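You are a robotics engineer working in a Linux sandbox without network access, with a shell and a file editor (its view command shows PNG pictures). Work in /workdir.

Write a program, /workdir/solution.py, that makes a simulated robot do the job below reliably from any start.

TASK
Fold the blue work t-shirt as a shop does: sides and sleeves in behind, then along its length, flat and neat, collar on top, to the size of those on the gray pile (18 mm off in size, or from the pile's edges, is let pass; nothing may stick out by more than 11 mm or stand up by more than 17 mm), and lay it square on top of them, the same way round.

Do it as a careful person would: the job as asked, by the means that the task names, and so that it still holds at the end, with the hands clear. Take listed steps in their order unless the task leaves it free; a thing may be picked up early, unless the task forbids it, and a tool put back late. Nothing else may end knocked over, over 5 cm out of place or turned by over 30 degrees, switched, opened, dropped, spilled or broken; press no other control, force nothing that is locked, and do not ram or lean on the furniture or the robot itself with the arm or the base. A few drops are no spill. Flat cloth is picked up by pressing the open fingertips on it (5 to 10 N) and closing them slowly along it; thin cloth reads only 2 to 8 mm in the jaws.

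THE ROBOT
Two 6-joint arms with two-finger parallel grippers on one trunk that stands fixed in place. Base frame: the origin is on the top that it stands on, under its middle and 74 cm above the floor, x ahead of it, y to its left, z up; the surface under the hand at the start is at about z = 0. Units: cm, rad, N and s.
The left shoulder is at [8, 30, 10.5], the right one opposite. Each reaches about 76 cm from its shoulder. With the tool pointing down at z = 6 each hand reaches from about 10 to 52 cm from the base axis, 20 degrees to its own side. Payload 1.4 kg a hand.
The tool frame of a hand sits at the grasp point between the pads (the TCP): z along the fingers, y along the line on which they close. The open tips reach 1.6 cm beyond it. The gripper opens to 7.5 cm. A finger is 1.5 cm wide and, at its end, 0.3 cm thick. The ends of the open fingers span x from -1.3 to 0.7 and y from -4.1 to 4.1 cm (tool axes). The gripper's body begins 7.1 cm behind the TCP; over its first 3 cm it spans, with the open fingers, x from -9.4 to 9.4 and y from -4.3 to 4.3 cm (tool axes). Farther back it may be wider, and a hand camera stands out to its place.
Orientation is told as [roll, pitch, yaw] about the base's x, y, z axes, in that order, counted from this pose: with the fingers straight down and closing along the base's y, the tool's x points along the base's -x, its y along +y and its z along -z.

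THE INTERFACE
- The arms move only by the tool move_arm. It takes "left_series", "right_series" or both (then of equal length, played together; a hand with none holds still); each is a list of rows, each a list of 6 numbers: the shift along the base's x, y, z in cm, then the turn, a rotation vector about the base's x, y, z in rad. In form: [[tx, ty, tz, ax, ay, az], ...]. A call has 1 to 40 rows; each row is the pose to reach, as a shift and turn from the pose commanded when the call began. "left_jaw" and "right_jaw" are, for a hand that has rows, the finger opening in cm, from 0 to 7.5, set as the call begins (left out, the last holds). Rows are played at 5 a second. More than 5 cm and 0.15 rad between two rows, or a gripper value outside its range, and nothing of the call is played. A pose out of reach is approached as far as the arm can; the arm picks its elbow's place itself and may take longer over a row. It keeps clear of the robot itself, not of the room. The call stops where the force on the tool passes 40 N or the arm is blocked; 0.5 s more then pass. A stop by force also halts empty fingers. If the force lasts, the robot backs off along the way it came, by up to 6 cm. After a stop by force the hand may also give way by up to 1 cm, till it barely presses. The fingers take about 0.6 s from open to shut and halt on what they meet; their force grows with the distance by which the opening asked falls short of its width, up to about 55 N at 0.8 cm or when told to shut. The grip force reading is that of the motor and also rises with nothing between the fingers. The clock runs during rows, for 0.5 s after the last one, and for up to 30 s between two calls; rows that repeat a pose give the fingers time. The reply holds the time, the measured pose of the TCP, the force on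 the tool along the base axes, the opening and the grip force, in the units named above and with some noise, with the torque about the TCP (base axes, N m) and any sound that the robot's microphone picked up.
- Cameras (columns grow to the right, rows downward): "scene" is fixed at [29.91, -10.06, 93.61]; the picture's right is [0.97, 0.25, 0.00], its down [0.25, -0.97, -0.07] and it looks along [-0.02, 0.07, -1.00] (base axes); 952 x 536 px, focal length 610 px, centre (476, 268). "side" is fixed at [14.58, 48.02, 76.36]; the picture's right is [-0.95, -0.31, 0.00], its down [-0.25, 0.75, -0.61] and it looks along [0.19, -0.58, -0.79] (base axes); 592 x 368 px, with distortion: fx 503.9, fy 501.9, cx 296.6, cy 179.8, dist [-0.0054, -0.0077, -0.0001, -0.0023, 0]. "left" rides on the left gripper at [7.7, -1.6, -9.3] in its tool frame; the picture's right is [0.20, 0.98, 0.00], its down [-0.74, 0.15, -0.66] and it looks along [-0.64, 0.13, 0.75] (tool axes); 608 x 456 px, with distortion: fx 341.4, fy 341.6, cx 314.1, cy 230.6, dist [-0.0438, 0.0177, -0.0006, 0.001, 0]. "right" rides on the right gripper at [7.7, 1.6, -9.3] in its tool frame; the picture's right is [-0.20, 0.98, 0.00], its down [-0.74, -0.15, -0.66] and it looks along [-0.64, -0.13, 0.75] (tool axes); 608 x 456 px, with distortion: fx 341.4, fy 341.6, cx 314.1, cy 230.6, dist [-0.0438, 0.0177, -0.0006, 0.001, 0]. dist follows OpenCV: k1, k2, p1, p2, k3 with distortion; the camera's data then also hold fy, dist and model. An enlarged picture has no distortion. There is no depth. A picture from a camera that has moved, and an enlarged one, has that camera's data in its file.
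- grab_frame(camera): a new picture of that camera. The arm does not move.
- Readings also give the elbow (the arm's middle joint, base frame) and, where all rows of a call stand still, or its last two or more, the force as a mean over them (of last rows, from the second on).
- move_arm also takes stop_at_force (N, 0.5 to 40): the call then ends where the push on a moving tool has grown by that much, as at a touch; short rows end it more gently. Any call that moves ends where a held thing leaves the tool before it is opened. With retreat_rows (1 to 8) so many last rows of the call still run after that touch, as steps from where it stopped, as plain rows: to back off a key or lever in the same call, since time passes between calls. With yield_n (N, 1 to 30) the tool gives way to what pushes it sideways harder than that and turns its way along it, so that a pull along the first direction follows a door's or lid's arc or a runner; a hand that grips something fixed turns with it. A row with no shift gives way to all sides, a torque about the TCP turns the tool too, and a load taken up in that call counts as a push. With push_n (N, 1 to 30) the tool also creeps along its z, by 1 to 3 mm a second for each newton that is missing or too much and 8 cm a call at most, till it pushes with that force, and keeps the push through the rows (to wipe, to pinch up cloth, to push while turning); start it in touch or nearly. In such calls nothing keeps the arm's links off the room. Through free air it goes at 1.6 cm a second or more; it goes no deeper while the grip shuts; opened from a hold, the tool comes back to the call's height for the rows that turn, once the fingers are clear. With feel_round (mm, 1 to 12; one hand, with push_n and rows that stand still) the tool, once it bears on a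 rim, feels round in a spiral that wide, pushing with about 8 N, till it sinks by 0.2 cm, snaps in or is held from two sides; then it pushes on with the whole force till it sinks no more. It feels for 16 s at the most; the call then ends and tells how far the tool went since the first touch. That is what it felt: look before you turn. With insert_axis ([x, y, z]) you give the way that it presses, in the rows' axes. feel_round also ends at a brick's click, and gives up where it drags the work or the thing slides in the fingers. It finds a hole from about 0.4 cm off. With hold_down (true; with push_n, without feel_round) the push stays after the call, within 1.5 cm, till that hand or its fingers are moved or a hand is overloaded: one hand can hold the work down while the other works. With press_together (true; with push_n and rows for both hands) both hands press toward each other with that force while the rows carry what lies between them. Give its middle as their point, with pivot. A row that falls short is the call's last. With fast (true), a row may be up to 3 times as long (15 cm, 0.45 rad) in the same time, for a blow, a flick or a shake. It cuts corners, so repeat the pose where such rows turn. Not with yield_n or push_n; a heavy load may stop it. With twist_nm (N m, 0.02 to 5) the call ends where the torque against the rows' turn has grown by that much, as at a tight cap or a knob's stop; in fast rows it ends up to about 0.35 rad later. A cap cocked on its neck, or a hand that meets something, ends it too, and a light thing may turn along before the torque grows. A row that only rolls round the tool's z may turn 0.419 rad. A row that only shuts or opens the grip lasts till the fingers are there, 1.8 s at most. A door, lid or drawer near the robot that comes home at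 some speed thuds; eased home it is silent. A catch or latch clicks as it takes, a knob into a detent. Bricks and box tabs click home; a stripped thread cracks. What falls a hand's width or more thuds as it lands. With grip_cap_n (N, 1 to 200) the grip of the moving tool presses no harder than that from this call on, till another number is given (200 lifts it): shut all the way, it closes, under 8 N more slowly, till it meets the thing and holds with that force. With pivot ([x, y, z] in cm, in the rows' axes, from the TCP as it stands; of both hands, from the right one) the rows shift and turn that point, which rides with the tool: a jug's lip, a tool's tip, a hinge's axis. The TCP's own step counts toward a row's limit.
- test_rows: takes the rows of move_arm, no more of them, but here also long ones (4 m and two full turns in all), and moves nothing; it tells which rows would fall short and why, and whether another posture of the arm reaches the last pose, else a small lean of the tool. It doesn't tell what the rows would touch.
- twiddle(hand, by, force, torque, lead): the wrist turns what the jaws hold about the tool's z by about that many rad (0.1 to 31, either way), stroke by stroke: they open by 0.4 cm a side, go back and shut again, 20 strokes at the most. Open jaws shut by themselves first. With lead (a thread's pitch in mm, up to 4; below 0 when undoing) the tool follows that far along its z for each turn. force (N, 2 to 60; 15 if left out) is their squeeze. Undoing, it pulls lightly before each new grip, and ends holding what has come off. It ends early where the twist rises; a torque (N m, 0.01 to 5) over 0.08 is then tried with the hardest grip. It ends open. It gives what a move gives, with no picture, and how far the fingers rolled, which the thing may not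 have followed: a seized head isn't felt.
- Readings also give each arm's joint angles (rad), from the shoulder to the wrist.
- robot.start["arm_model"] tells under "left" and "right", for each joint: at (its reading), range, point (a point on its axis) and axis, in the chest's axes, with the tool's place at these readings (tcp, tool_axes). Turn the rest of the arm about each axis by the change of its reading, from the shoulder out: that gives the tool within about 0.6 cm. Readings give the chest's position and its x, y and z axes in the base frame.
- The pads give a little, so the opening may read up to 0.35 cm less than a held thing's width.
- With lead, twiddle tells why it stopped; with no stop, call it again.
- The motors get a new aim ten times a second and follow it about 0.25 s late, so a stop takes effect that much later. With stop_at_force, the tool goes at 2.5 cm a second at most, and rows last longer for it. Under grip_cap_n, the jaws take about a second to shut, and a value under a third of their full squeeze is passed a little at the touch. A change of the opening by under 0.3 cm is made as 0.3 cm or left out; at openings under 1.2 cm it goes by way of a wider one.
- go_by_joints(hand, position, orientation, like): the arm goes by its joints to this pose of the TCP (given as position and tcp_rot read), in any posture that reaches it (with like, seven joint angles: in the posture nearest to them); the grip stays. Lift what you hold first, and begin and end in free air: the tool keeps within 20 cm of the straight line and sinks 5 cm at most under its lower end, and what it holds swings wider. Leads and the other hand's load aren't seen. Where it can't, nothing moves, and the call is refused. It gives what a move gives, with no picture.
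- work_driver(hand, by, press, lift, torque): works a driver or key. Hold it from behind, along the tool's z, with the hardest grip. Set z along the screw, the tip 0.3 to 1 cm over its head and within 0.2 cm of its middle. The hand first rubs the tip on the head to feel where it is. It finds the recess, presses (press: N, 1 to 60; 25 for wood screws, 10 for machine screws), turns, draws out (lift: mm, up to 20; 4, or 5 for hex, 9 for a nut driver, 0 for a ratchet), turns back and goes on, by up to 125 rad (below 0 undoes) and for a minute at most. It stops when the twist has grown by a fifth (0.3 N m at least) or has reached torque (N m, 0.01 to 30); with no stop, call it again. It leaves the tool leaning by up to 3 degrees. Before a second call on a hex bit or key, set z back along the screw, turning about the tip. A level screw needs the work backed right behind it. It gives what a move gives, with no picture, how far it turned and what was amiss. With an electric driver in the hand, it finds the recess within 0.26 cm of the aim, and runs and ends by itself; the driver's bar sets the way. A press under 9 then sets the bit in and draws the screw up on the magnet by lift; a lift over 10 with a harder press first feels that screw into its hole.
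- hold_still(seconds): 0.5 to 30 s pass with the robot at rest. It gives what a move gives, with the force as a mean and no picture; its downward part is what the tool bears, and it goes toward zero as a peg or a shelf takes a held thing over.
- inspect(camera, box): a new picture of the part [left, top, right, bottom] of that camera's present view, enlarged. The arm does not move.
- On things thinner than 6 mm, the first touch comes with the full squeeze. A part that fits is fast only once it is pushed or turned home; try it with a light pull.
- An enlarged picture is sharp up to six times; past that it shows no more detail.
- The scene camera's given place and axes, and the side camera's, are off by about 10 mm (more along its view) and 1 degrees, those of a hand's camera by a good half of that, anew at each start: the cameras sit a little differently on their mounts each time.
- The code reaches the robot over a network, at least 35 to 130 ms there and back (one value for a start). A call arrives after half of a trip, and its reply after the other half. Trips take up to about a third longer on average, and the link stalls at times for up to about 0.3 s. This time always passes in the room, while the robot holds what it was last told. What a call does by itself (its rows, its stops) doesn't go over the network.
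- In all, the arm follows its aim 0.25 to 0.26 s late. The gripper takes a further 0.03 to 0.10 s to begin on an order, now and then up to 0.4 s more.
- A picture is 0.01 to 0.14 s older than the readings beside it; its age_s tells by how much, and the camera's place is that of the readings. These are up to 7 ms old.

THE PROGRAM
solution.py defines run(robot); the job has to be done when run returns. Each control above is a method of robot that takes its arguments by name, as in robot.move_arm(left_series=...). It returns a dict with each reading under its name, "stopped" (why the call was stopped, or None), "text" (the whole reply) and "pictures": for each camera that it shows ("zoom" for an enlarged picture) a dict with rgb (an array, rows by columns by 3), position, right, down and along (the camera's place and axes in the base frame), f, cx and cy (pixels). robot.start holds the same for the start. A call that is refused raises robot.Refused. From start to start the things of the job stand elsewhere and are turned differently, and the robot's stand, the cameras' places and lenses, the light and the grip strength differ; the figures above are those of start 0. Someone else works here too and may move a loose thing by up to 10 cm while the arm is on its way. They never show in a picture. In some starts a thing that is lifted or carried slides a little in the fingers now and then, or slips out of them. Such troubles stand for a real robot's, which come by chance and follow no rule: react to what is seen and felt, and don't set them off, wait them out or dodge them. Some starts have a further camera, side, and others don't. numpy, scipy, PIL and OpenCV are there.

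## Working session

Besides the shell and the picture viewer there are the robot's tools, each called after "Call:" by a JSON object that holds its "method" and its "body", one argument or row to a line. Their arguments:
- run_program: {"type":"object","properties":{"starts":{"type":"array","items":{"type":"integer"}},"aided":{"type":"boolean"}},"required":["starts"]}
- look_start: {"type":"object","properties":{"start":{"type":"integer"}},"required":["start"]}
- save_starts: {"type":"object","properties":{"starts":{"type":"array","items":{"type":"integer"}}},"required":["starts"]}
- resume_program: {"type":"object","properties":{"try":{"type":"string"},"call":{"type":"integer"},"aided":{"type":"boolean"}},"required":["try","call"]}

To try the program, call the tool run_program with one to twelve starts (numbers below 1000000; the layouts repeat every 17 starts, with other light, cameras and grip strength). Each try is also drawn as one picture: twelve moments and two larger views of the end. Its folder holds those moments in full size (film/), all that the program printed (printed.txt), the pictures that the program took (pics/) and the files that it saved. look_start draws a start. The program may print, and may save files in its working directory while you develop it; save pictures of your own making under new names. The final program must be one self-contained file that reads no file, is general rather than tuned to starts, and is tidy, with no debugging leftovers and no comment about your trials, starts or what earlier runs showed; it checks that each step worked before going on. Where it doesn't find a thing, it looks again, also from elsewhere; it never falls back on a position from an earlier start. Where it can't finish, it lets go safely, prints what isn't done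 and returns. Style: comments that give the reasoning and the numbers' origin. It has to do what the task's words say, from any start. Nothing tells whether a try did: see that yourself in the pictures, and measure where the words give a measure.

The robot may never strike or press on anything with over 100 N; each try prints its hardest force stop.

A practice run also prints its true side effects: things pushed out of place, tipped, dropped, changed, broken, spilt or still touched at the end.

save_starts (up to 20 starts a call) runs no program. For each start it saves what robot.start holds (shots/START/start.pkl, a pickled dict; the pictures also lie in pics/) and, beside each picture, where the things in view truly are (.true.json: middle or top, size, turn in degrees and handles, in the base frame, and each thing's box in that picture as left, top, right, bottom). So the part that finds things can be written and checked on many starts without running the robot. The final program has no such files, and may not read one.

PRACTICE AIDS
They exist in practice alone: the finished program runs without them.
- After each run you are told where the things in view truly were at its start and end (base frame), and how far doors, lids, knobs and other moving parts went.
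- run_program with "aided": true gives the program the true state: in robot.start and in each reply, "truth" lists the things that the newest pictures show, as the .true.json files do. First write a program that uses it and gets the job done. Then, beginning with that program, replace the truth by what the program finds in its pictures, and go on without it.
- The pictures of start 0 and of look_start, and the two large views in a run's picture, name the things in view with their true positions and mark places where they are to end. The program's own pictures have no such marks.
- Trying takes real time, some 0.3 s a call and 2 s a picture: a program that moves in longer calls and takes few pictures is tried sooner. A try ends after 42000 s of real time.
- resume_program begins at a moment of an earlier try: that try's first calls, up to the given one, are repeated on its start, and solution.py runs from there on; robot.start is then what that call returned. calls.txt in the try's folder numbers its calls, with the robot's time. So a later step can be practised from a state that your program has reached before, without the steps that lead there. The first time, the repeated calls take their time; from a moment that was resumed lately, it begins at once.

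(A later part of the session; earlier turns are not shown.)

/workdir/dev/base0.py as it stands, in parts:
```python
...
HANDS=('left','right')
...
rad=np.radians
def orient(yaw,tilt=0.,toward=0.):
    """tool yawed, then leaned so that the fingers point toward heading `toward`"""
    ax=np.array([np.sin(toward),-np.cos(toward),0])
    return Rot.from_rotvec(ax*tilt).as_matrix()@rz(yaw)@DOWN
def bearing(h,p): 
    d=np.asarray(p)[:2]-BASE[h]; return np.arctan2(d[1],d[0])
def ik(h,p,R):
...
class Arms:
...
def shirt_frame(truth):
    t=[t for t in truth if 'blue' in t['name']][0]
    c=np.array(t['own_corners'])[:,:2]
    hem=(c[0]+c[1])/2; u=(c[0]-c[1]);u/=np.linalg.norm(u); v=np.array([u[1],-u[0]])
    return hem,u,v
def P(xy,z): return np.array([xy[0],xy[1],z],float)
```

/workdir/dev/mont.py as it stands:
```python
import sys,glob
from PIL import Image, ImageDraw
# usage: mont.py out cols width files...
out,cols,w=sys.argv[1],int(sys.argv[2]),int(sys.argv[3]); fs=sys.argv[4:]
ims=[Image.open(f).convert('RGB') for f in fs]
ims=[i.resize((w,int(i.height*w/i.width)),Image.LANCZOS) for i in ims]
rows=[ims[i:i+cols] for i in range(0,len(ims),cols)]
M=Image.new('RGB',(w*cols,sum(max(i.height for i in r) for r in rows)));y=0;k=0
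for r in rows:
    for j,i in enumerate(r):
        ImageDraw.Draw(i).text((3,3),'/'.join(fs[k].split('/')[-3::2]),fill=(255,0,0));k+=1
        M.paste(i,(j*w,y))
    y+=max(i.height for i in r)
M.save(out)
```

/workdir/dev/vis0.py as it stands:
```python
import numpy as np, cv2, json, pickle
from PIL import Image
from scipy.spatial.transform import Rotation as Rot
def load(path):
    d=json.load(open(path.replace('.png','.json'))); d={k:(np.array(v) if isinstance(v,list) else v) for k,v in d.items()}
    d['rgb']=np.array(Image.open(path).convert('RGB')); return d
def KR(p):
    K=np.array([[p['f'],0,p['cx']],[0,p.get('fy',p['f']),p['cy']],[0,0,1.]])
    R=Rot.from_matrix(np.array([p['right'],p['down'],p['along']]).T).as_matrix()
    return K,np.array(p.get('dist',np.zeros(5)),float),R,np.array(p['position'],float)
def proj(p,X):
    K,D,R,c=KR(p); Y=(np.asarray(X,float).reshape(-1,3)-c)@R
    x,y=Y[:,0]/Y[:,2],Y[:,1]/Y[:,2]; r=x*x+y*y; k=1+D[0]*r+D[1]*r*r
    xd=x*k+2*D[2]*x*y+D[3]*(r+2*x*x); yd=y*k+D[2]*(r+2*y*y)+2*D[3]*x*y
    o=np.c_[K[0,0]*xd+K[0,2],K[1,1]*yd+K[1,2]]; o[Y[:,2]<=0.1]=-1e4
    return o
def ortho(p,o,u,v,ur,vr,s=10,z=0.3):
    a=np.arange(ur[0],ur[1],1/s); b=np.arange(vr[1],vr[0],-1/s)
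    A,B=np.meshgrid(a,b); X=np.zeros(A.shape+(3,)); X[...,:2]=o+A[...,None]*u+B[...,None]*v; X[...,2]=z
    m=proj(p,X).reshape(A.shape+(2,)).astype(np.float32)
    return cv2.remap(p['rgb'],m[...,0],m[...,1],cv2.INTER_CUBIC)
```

View /workdir/pics/a.png

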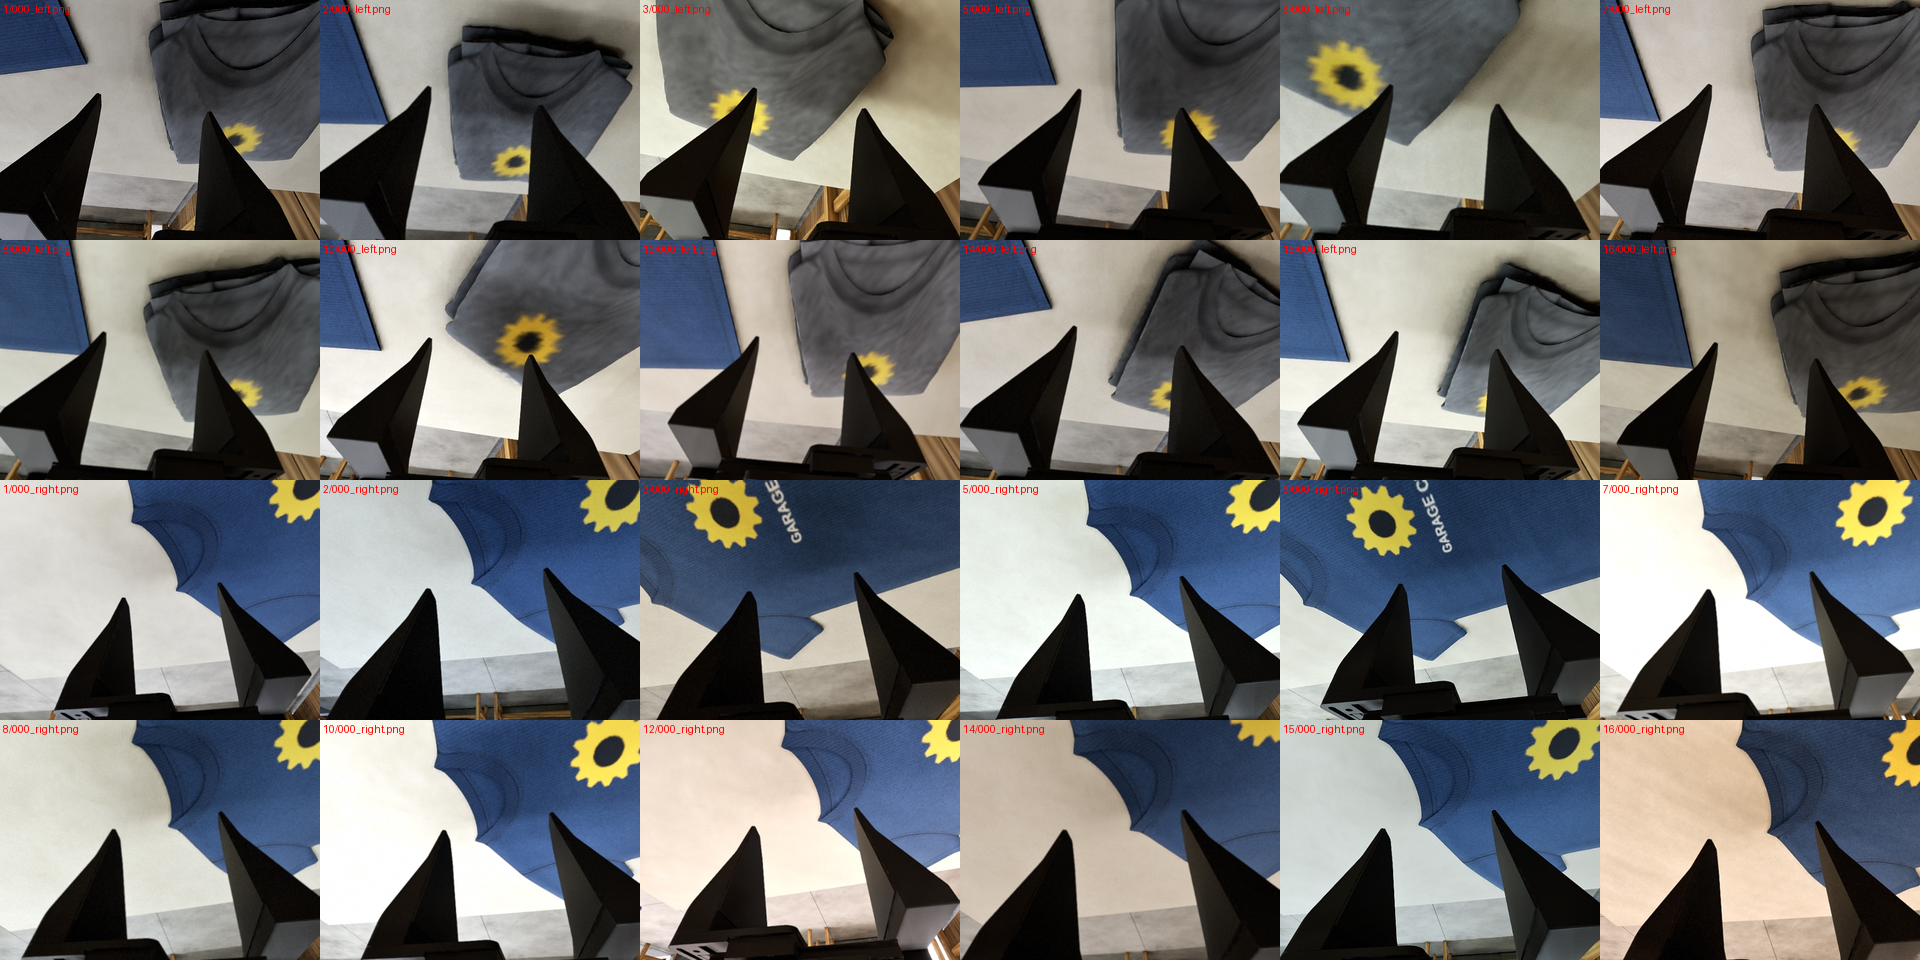

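```bash
cd /workdir; cat >> dev/base0.py <<'E'
def best(h,p,yaw,tilts=(0,5,10,15,20,25,30,35,40,45,50,60),toward=None,need=0.06):
    for t in tilts:
        R=orient(yaw,rad(t),bearing(h,p) if toward is None else toward)
        if ik(h,p,R)[1]>need: return R
    print('   !! no pose',h,p,yaw); return R
def pile_frame(truth):
    t=max([t for t in truth if 'gray' in t['name']],key=lambda t:t['centre'][2])
    a=rad(t['yaw']-90); return np.array(t['centre'][:2]),np.array([np.cos(a),np.sin(a)]),a
E
cat > dev/e2.py <<'E'
def run(robot):
    A=Arms(robot); log=[]
    def snap(tag,*c):
        pics=A.snap(*c); log.append((tag,{k:v for k,v in A.last.items() if k!='pictures'},pics))
    hem,u,v=shirt_frame(robot.start['truth']); pc,pd,pa=pile_frame(robot.start['truth'])
    log.append(('start',{k:v for k,v in A.last.items() if k!='pictures'},robot.start['pictures']))
    yaw=np.arctan2(u[1],u[0])
    def go(tag,l,ly,r,ry_,**kw):
        A.go({'left':[(l,best('left',l,ly))],'right':[(r,best('right',r,ry_))]},step=4.8,turn=.145,tag=tag,**kw)
    go('park',P([20,58],14),rad(50),P([26,-58],16),rad(-30))
    snap('park','scene')
    go('view',P(pc-pd*6,16),pa,P(hem+v*44,12),yaw+rad(50))
    snap('view','left','right')
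    yr=yaw+np.pi/2 if hem[1]>0 else yaw+rad(50)
    go('far',P(hem+u*10.75+v*2,7),yaw-np.pi/2,P(hem+u*10.75+v*45,7),yr,jaw={h:4.0 for h in HANDS})
    snap('far','left','right')
    go('near',P(hem-u*10.75+v*2,4.5),yaw-np.pi/2,P(hem-u*10.75+v*45,4.5),yr-rad(10))
    snap('near','left','right','scene')
    pickle.dump(log,open('log.pkl','wb'))
E
cat dev/base0.py dev/e2.py > solution.py; sed -i "s/^            print('    truth'.*/            pass/" solution.py
```

```text
(no output)
```

Call:
{"method": "run_program", "body": {
  "starts": [1,2,6,9,14,15],
  "aided": true
}}

```text
start 1: the program ran to its end; ended at 11 s after 12 calls; force stops 0; side effects: none; picture: runs/003_start1/film.png
truly, at the start (base frame, cm): blue work t-shirt middle [33.9, -8.8, 0.2], its own corners (two of the hem, then the upper outer ends) [[42.9, 21.7, 0.2], [8.3, 10.0, 0.3], [11.9, -29.5, 0.3], [63.9, -12.0, 0.3]], the middle of its top edge [41.0, -30.0, 0.2], 100% lying open; folded gray t-shirt middle [43.7, 41.5, 3.1], turned 109.0 degrees; folded gray t-shirt middle [42.8, 40.2, 1.0], turned 106.0 degrees; white wash tub middle [7.0, -56.0, 3.5], turned 90.0 degrees
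truly, at the end (base frame, cm): blue work t-shirt middle [33.9, -8.8, 0.2], its own corners (two of the hem, then the upper outer ends) [[42.9, 21.7, 0.2], [8.3, 10.0, 0.3], [11.9, -29.5, 0.3], [63.9, -12.0, 0.3]], the middle of its top edge [41.0, -30.0, 0.2], 100% lying open; white wash tub middle [7.0, -56.0, 3.5], turned 90.0 degrees; folded gray t-shirt middle [42.8, 40.2, 1.0], turned 106.0 degrees; folded gray t-shirt middle [43.7, 41.5, 3.1], turned 109.0 degrees
[1] park t=2.3 real=5 stopped=None
     left pos [19.96 57.76 14.18] err [-0.04 -0.24  0.18] [ 0.2  0.1 -0.1] F [0.8, 2.1, 0.5] w 7.49 g 0.0
     right pos [ 25.83 -58.16  15.89] err [-0.17 -0.16 -0.11] [-0.5 -0.  -0. ] F [-1.9, 2.7, -1.3] w 7.49 g 0.1
[3] view t=5.6 real=14 stopped=None
     left pos [37.97 39.53 16.03] err [-0.06 -0.02  0.03] [-0.2 -0.1 -0.3] F [-5.0, -0.5, -2.8] w 7.49 g 0.1
     right pos [ 39.54 -26.09  12.15] err [-0.15 -0.26  0.15] [ 0.2 -0.2 -0.8] F [-2.4, -0.9, -1.2] w 7.49 g 0.0
[6] far t=8.6 real=24 stopped=None
     left pos [36.53 17.49  7.34] err [0.11 0.09 0.34] [-0.1 -0.1  0.4] F [-2.7, 1.1, 0.2] w 4.0 g 0.0
     right pos [ 50.15 -23.38   7.24] err [-0.05 -0.04  0.24] [ 0.2 -0.1 -0.4] F [-4.2, -1.0, -0.8] w 4.0 g 0.1
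[9] near t=10.5 real=33 stopped=None
     left pos [16.   10.34  4.65] err [-0.06 -0.17  0.15] [-0.1  0.5 -0.1] F [0.6, 0.4, 0.1] w 4.0 g 0.0
     right pos [ 29.9  -29.71   4.49] err [ 0.07  0.51 -0.01] [0.1 0.1 0.4] F [2.2, 2.0, 1.1] w 4.0 g 0.1

start 2: the program ran to its end; ended at 10 s after 12 calls; force stops 0; side effects: none; picture: runs/003_start2/film.png
truly, at the start (base frame, cm): blue work t-shirt middle [38.2, -10.4, 0.2], its own corners (two of the hem, then the upper outer ends) [[52.4, 18.0, 0.2], [16.4, 12.6, 0.3], [13.0, -27.0, 0.3], [67.2, -18.9, 0.3]], the middle of its top edge [41.5, -32.5, 0.2], 100% lying open; folded gray t-shirt middle [48.3, 37.5, 3.1], turned 97.0 degrees; folded gray t-shirt middle [47.1, 36.5, 1.0], turned 94.0 degrees; white wash tub middle [7.0, -56.0, 3.5], turned 90.0 degrees
truly, at the end (base frame, cm): blue work t-shirt middle [38.2, -10.4, 0.2], its own corners (two of the hem, then the upper outer ends) [[52.4, 18.0, 0.2], [16.4, 12.6, 0.3], [13.0, -27.0, 0.3], [67.2, -18.9, 0.3]], the middle of its top edge [41.5, -32.5, 0.2], 100% lying open; folded gray t-shirt middle [47.1, 36.5, 1.0], turned 94.0 degrees; folded gray t-shirt middle [48.3, 37.5, 3.1], turned 97.0 degrees; white wash tub middle [7.0, -56.0, 3.5], turned 90.0 degrees
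[1] park t=2.2 real=5 stopped=None
     left pos [20.   57.81 13.93] err [ 0.   -0.19 -0.07] [0.2 0.1 0. ] F [-2.2, -3.4, -2.5] w 7.49 g 0.1
     right pos [ 25.95 -57.82  16.09] err [-0.05  0.18  0.09] [-0.5  0.2 -0.2] F [-3.1, 4.8, -3.5] w 7.49 g 0.0
[3] view t=5.1 real=14 stopped=None
     left pos [42.32 36.77 16.08] err [-0.02  0.    0.08] [-0.2 -0.4  0.2] F [-5.1, -0.7, -2.8] w 7.49 g 0.0
     right pos [ 40.72 -28.25  11.99] err [-0.21 -0.04 -0.01] [ 0.1 -0.2 -0.7] F [-2.0, 0.6, -0.4] w 7.49 g 0.1
[6] far t=8.1 real=24 stopped=None
     left pos [45.24 15.    7.08] err [-0.09  0.08  0.08] [-0.1 -0.1  0.7] F [-7.5, 3.7, -2.2] w 4.02 g 0.0
     right pos [ 51.54 -27.54   7.14] err [-0.17  0.07  0.14] [ 0.1  0.2 -0.2] F [-3.9, -0.3, 0.2] w 4.02 g 0.0
[9] near t=9.8 real=31 stopped=None
     left pos [24.19 11.64  4.36] err [ 0.12 -0.09 -0.14] [-0.   0.3 -0.1] F [2.0, -2.2, 1.3] w 4.02 g 0.2
     right pos [ 30.64 -30.76   4.63] err [0.2  0.04 0.13] [ 0.1 -0.2  0.3] F [2.7, 1.5, 1.3] w 4.02 g 0.1

start 6: the program ran to its end; ended at 9 s after 12 calls; force stops 0; side effects: none; picture: runs/003_start6/film.png
truly, at the start (base frame, cm): blue work t-shirt middle [36.0, -31.0, 0.2], its own corners (two of the hem, then the upper outer ends) [[50.5, -2.8, 0.2], [14.4, -7.8, 0.3], [10.6, -47.3, 0.3], [64.9, -39.8, 0.3]], the middle of its top edge [39.1, -53.2, 0.2], 100% lying open; folded gray t-shirt middle [37.7, 22.2, 3.1], turned 69.0 degrees; folded gray t-shirt middle [36.7, 21.9, 1.0], turned 66.0 degrees
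truly, at the end (base frame, cm): blue work t-shirt middle [36.0, -31.0, 0.2], its own corners (two of the hem, then the upper outer ends) [[50.5, -2.8, 0.2], [14.4, -7.8, 0.3], [10.6, -47.3, 0.3], [64.9, -39.8, 0.3]], the middle of its top edge [39.1, -53.2, 0.2], 100% lying open; folded gray t-shirt middle [36.7, 21.9, 1.0], turned 66.0 degrees; white wash tub middle [7.0, -76.0, 3.5], turned 90.0 degrees; folded gray t-shirt middle [37.7, 22.2, 3.1], turned 69.0 degrees
[1] park t=2.2 real=5 stopped=None
     left pos [19.96 57.8  14.03] err [-0.04 -0.2   0.03] [ 0.2  0.  -0.2] F [-2.1, -5.1, -2.9] w 7.5 g 0.0
     right pos [ 25.9  -58.23  15.91] err [-0.1  -0.23 -0.09] [-0.5  0.1 -0. ] F [-1.2, 1.8, -0.8] w 7.5 g 0.1
[3] view t=5.0 real=15 stopped=None
     left pos [32.05 24.39 16.1 ] err [-0.05  0.04  0.1 ] [-0.5 -0.4  0.2] F [-4.4, 1.2, -2.7] w 7.5 g 0.2
     right pos [ 38.34 -48.92  12.16] err [-0.15 -0.04  0.16] [-0.  -0.  -0.3] F [-5.3, 2.0, -3.5] w 7.5 g 0.1
[6] far t=7.2 real=24 stopped=None
     left pos [43.56 -5.55  7.15] err [0.19 0.26 0.15] [-0.2 -0.3  0.3] F [-5.7, 6.7, -3.1] w 4.0 g 0.0
     right pos [ 49.06 -48.29   7.05] err [-0.21  0.11  0.05] [0.  0.3 0.2] F [-8.8, 2.8, -2.7] w 4.0 g 0.1
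[9] near t=8.9 real=31 stopped=None
     left pos [22.3  -8.78  4.73] err [ 0.22 -0.02  0.23] [-0.6 -0.6 -0.3] F [-3.5, 6.3, -2.0] w 4.0 g 0.0
     right pos [ 28.05 -51.32   4.43] err [ 0.07  0.03 -0.07] [-0.2  0.2 -0.1] F [4.1, -2.0, 0.4] w 4.0 g 0.0

start 9: the program ran to its end; ended at 10 s after 12 calls; force stops 0; side effects: none; picture: runs/003_start9/film.png
truly, at the start (base frame, cm): blue work t-shirt middle [34.9, -9.5, 0.2], its own corners (two of the hem, then the upper outer ends) [[44.6, 20.8, 0.2], [9.7, 9.9, 0.3], [12.4, -29.7, 0.3], [64.8, -13.4, 0.3]], the middle of its top edge [41.5, -30.9, 0.2], 100% lying open; folded gray t-shirt middle [39.1, 40.1, 3.1], turned 84.0 degrees; folded gray t-shirt middle [38.1, 40.4, 1.0], turned 81.0 degrees; white wash tub middle [7.0, -56.0, 3.5], turned 90.0 degrees
truly, at the end (base frame, cm): blue work t-shirt middle [34.9, -9.5, 0.2], its own corners (two of the hem, then the upper outer ends) [[44.6, 20.8, 0.2], [9.7, 9.9, 0.3], [12.4, -29.7, 0.3], [64.8, -13.4, 0.3]], the middle of its top edge [41.5, -30.9, 0.2], 100% lying open; white wash tub middle [7.0, -56.0, 3.5], turned 90.0 degrees; folded gray t-shirt middle [38.1, 40.4, 1.0], turned 81.0 degrees; folded gray t-shirt middle [39.1, 40.1, 3.1], turned 84.0 degrees
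[1] park t=2.2 real=6 stopped=None
     left pos [19.98 57.79 13.91] err [-0.02 -0.21 -0.09] [0.4 0.1 0.1] F [-2.9, -5.6, -2.9] w 7.5 g 0.2
     right pos [ 26.   -57.87  15.96] err [ 0.    0.13 -0.04] [-0.3 -0.1 -0.2] F [0.6, -1.4, 0.5] w 7.5 g 0.0
[3] view t=5.4 real=14 stopped=None
     left pos [32.95 40.75 15.91] err [-0.18  0.02 -0.09] [-0.4 -0.1  0.3] F [-2.3, 0.8, -0.6] w 7.5 g 0.1
     right pos [ 40.21 -26.79  11.99] err [-0.06 -0.14 -0.01] [ 0.1 -0.2 -0.4] F [-6.0, -0.4, -3.2] w 7.5 g 0.0
[6] far t=7.9 real=24 stopped=None
     left pos [37.87 16.9   7.06] err [-0.14  0.25  0.06] [0.1 0.2 0.8] F [2.3, -0.8, 0.0] w 4.0 g 0.1
     right pos [ 50.67 -24.57   7.17] err [-0.16 -0.17  0.17] [ 0.1 -0.3 -0.4] F [-5.8, -2.3, -1.7] w 4.0 g 0.1
[9] near t=9.6 real=31 stopped=None
     left pos [17.61 10.15  4.46] err [ 0.12 -0.09 -0.04] [-0.   0.5  0.2] F [0.6, -1.5, 1.2] w 4.0 g 0.2
     right pos [ 30.45 -30.64   4.41] err [ 0.15  0.17 -0.09] [-0.   0.1  0.5] F [2.7, 1.1, 0.4] w 4.0 g 0.2

start 14: the program ran to its end; ended at 10 s after 12 calls; force stops 0; side effects: none; picture: runs/003_start14/film.png
truly, at the start (base frame, cm): blue work t-shirt middle [34.1, -9.9, 0.2], its own corners (two of the hem, then the upper outer ends) [[43.1, 20.6, 0.2], [8.5, 8.9, 0.3], [12.1, -30.6, 0.3], [64.1, -13.1, 0.3]], the middle of its top edge [41.2, -31.1, 0.2], 100% lying open; folded gray t-shirt middle [46.9, 41.0, 3.1], turned 76.0 degrees; folded gray t-shirt middle [46.0, 41.2, 1.0], turned 74.0 degrees; white wash tub middle [7.0, -56.0, 3.5], turned 90.0 degrees
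truly, at the end (base frame, cm): blue work t-shirt middle [34.1, -9.9, 0.2], its own corners (two of the hem, then the upper outer ends) [[43.1, 20.6, 0.2], [8.5, 8.9, 0.3], [12.1, -30.6, 0.3], [64.1, -13.1, 0.3]], the middle of its top edge [41.2, -31.1, 0.2], 100% lying open; white wash tub middle [7.0, -56.0, 3.5], turned 90.0 degrees; folded gray t-shirt middle [46.0, 41.2, 1.0], turned 74.0 degrees; folded gray t-shirt middle [46.9, 41.0, 3.1], turned 76.0 degrees
[1] park t=2.2 real=5 stopped=None
     left pos [20.04 57.96 13.99] err [ 0.04 -0.04 -0.01] [ 0.2 -0.  -0.1] F [-1.9, -3.6, -1.4] w 7.5 g 0.0
     right pos [ 26.02 -57.91  16.05] err [0.02 0.09 0.05] [-0.1 -0.   0.1] F [-2.3, 2.3, -2.5] w 7.5 g 0.1
[3] view t=5.6 real=14 stopped=None
     left pos [40.94 42.49 16.05] err [-0.14  0.04  0.05] [-0.3 -0.2  0.2] F [0.6, 0.3, -0.2] w 7.5 g 0.0
     right pos [ 39.92 -26.97  11.96] err [ 0.03 -0.04 -0.04] [ 0.1 -0.2 -0.5] F [2.4, 1.2, 0.5] w 7.5 g 0.2
[6] far t=8.0 real=25 stopped=None
     left pos [36.47 16.49  7.24] err [-0.15  0.19  0.24] [ 0.2 -0.1  0.6] F [2.1, -1.0, 0.4] w 4.0 g 0.2
     right pos [ 50.37 -24.54   7.17] err [-0.03 -0.1   0.17] [ 0.2 -0.2 -0.5] F [-7.5, -1.6, -3.0] w 4.0 g 0.0
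[9] near t=9.9 real=32 stopped=None
     left pos [16.42  9.42  4.54] err [0.16 0.01 0.04] [-0.1  0.2  0. ] F [0.6, -2.7, 1.3] w 4.0 g 0.1
     right pos [ 29.91 -31.28   4.58] err [-0.12  0.04  0.08] [-0.2  0.6  0.4] F [1.9, 2.2, 1.5] w 4.0 g 0.1

start 15: the program ran to its end; ended at 11 s after 12 calls; force stops 0; side effects: none; picture: runs/003_start15/film.png
truly, at the start (base frame, cm): blue work t-shirt middle [37.8, -10.6, 0.2], its own corners (two of the hem, then the upper outer ends) [[52.6, 17.5, 0.2], [16.4, 12.8, 0.3], [12.2, -26.7, 0.3], [66.7, -19.6, 0.3]], the middle of its top edge [40.7, -32.8, 0.2], 100% lying open; folded gray t-shirt middle [47.3, 43.0, 3.1], turned 85.0 degrees; folded gray t-shirt middle [46.4, 43.1, 1.0], turned 82.0 degrees; white wash tub middle [7.0, -56.0, 3.5], turned 90.0 degrees
truly, at the end (base frame, cm): blue work t-shirt middle [37.8, -10.6, 0.2], its own corners (two of the hem, then the upper outer ends) [[52.6, 17.5, 0.2], [16.4, 12.8, 0.3], [12.2, -26.7, 0.3], [66.7, -19.6, 0.3]], the middle of its top edge [40.7, -32.8, 0.2], 100% lying open; white wash tub middle [7.0, -56.0, 3.5], turned 90.0 degrees; folded gray t-shirt middle [46.4, 43.1, 1.0], turned 82.0 degrees; folded gray t-shirt middle [47.3, 43.0, 3.1], turned 85.0 degrees
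[1] park t=2.2 real=5 stopped=None
     left pos [20.13 57.92 13.78] err [ 0.13 -0.08 -0.22] [ 0.2 -0.1 -0.3] F [0.5, -0.3, 0.1] w 7.49 g 0.0
     right pos [ 26.02 -57.8   15.98] err [ 0.02  0.2  -0.02] [-0.1  0.  -0.2] F [-3.9, 4.9, -3.8] w 7.49 g 0.0
[3] view t=5.5 real=16 stopped=None
     left pos [41.16 43.56 16.03] err [-0.16  0.04  0.03] [-0.1 -0.1  0.3] F [4.5, 1.7, 2.1] w 7.49 g 0.0
     right pos [ 40.2  -28.44  12.13] err [0.03 0.04 0.13] [-0.1 -0.2 -0.2] F [-1.0, -0.9, -1.0] w 7.49 g 0.0
[6] far t=8.5 real=25 stopped=None
     left pos [45.31 14.52  7.11] err [-0.11 -0.03  0.11] [ 0.1 -0.4  0.2] F [4.4, -3.4, 1.0] w 3.99 g 0.2
     right pos [ 50.8  -27.91   7.17] err [-0.15  0.18  0.17] [-0.1 -0.   0. ] F [-6.7, -0.9, -2.7] w 3.99 g 0.0
[9] near t=10.4 real=32 stopped=None
     left pos [24.23 11.69  4.76] err [ 0.13 -0.09  0.26] [ 0.2  0.1 -0. ] F [2.4, -1.6, 1.6] w 3.99 g 0.1
     right pos [ 29.84 -30.94   4.77] err [ 0.21 -0.08  0.27] [-0.1  0.2  0.2] F [2.5, -1.1, 0.4] w 3.99 g 0.3
```

```bash
cd /workdir; ls -la --time-style=full-iso runs runs/*start1/
```

```text
runs:
total 36
drwxr-xr-x 9 agent agent 4096 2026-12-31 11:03:35.991142971 +0000 .
drwxr-xr-x 7 agent agent 4096 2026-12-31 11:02:27.460668251 +0000 ..
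drwxr-xr-x 4 agent agent 4096 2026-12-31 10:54:11.035168343 +0000 002_start0
drwxr-xr-x 4 agent agent 4096 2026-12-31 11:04:28.587140609 +0000 003_start1
drwxr-xr-x 4 agent agent 4096 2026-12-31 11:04:22.075140902 +0000 003_start14
drwxr-xr-x 4 agent agent 4096 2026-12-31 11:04:24.927140773 +0000 003_start15
drwxr-xr-x 4 agent agent 4096 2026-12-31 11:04:24.095140811 +0000 003_start2
drwxr-xr-x 4 agent agent 4096 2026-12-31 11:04:23.559140835 +0000 003_start6
drwxr-xr-x 4 agent agent 4096 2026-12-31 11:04:22.891140865 +0000 003_start9

runs/003_start1/:
total 12692
drwxr-xr-x 4 agent agent     4096 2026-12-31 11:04:28.587140609 +0000 .
drwxr-xr-x 9 agent agent     4096 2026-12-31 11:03:35.991142971 +0000 ..
-rw-r--r-- 1 agent agent      227 1970-01-01 00:00:00.000000000 +0000 calls.txt
drwxr-xr-x 2 agent agent     4096 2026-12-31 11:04:28.579140609 +0000 film
-rw-r--r-- 1 agent agent  1037463 1970-01-01 00:00:00.000000000 +0000 film.png
-rw-r--r-- 1 agent agent 11920854 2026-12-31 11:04:15.147141213 +0000 log.pkl
drwxr-xr-x 2 agent agent     4096 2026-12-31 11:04:15.111505707 +0000 pics
-rw-r--r-- 1 agent agent     1009 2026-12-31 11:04:09.903141448 +0000 printed.txt
-rw-r--r-- 1 agent agent     5983 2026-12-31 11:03:35.996556015 +0000 solution.py
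```

```bash
cd /workdir; ls -la --time-style=full-iso runs/003*/solution.py runs/003*/printed.txt; python3 dev/mont.py pics/a.png 3 640 runs/003_start*/pics/002_scene.png runs/003_start*/pics/004_left.png; ls runs/003_start1/pics
```

```text
-rw-r--r-- 1 agent agent 1009 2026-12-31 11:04:09.903141448 +0000 runs/003_start1/printed.txt
-rw-r--r-- 1 agent agent 5983 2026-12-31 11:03:35.996556015 +0000 runs/003_start1/solution.py
-rw-r--r-- 1 agent agent 1003 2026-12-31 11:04:04.515141690 +0000 runs/003_start14/printed.txt
-rw-r--r-- 1 agent agent 5983 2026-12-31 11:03:31.151633604 +0000 runs/003_start14/solution.py
-rw-r--r-- 1 agent agent 1016 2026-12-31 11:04:07.883141539 +0000 runs/003_start15/printed.txt
-rw-r--r-- 1 agent agent 5983 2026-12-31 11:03:34.295253420 +0000 runs/003_start15/solution.py
-rw-r--r-- 1 agent agent 1015 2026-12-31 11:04:05.863141630 +0000 runs/003_start2/printed.txt
-rw-r--r-- 1 agent agent 5983 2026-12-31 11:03:33.597879589 +0000 runs/003_start2/solution.py
-rw-r--r-- 1 agent agent 1008 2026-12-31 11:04:07.779999867 +0000 runs/003_start6/printed.txt
-rw-r--r-- 1 agent agent 5983 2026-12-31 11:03:35.538062971 +0000 runs/003_start6/solution.py
-rw-r--r-- 1 agent agent 1006 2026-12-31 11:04:06.628052829 +0000 runs/003_start9/printed.txt
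-rw-r--r-- 1 agent agent 5983 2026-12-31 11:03:34.525882533 +0000 runs/003_start9/solution.py
000_left.json
000_left.png
000_right.json
000_right.png
000_scene.json
000_scene.png
000_side.json
000_side.png
002_scene.json
002_scene.png
004_left.json
004_left.png
005_right.json
005_right.png
008_left.json
008_left.png
009_right.json
009_right.png
011_left.json
011_left.png
012_right.json
012_right.png
013_scene.json
013_scene.png
```

View /workdir/pics/a.png

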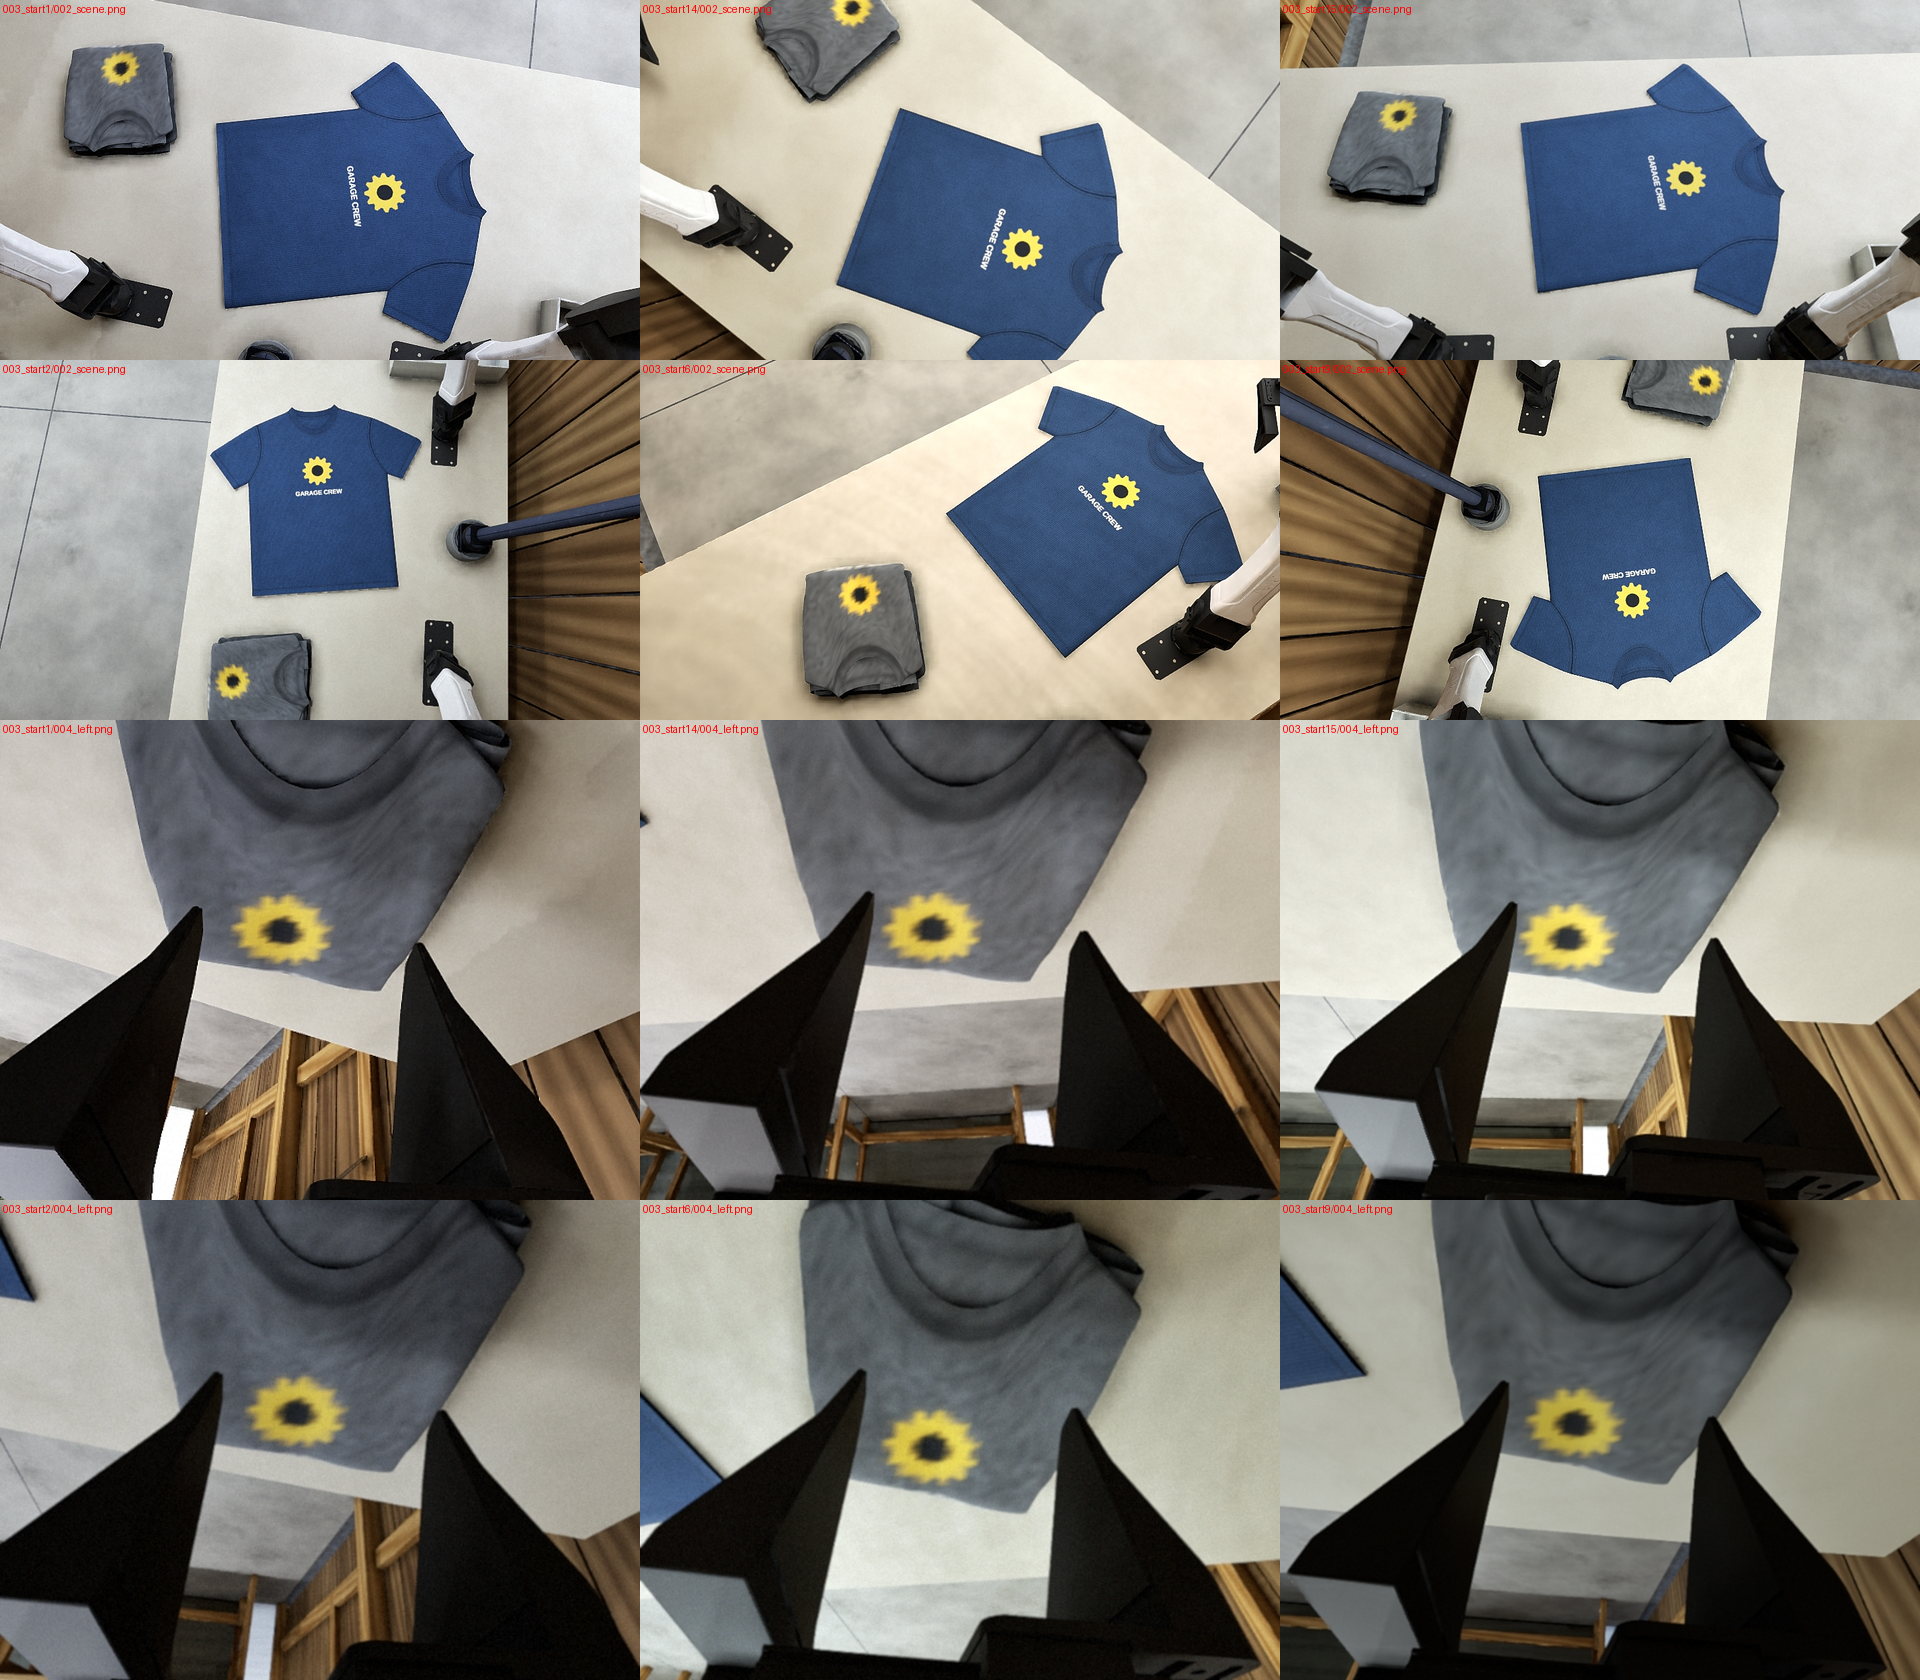

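```bash
cd /workdir; cat > /tmp/t.py <<'E'
import sys; sys.path.insert(0,'dev')
from vis0 import *
outs=[]
for s in [0,2,5,9,10,19,14,6]:
    p=load(f'shots/{s}/pics/000_scene.png')
    im=ortho(p,np.zeros(2),np.array([0,-1.]),np.array([1.,0]),(-50,45),(-25,80),s=5,z=0)
    for g in range(-20,80,10): cv2.line(im,(0,int((80-g)*5)),(960,int((80-g)*5)),(255,0,0) if g else (0,255,0),1)
    outs.append(im)
Image.fromarray(np.vstack([np.hstack(outs[:4]),np.hstack(outs[4:])])).save('pics/a.png')
E
python3 /tmp/t.py
```

```text
(no output)
```

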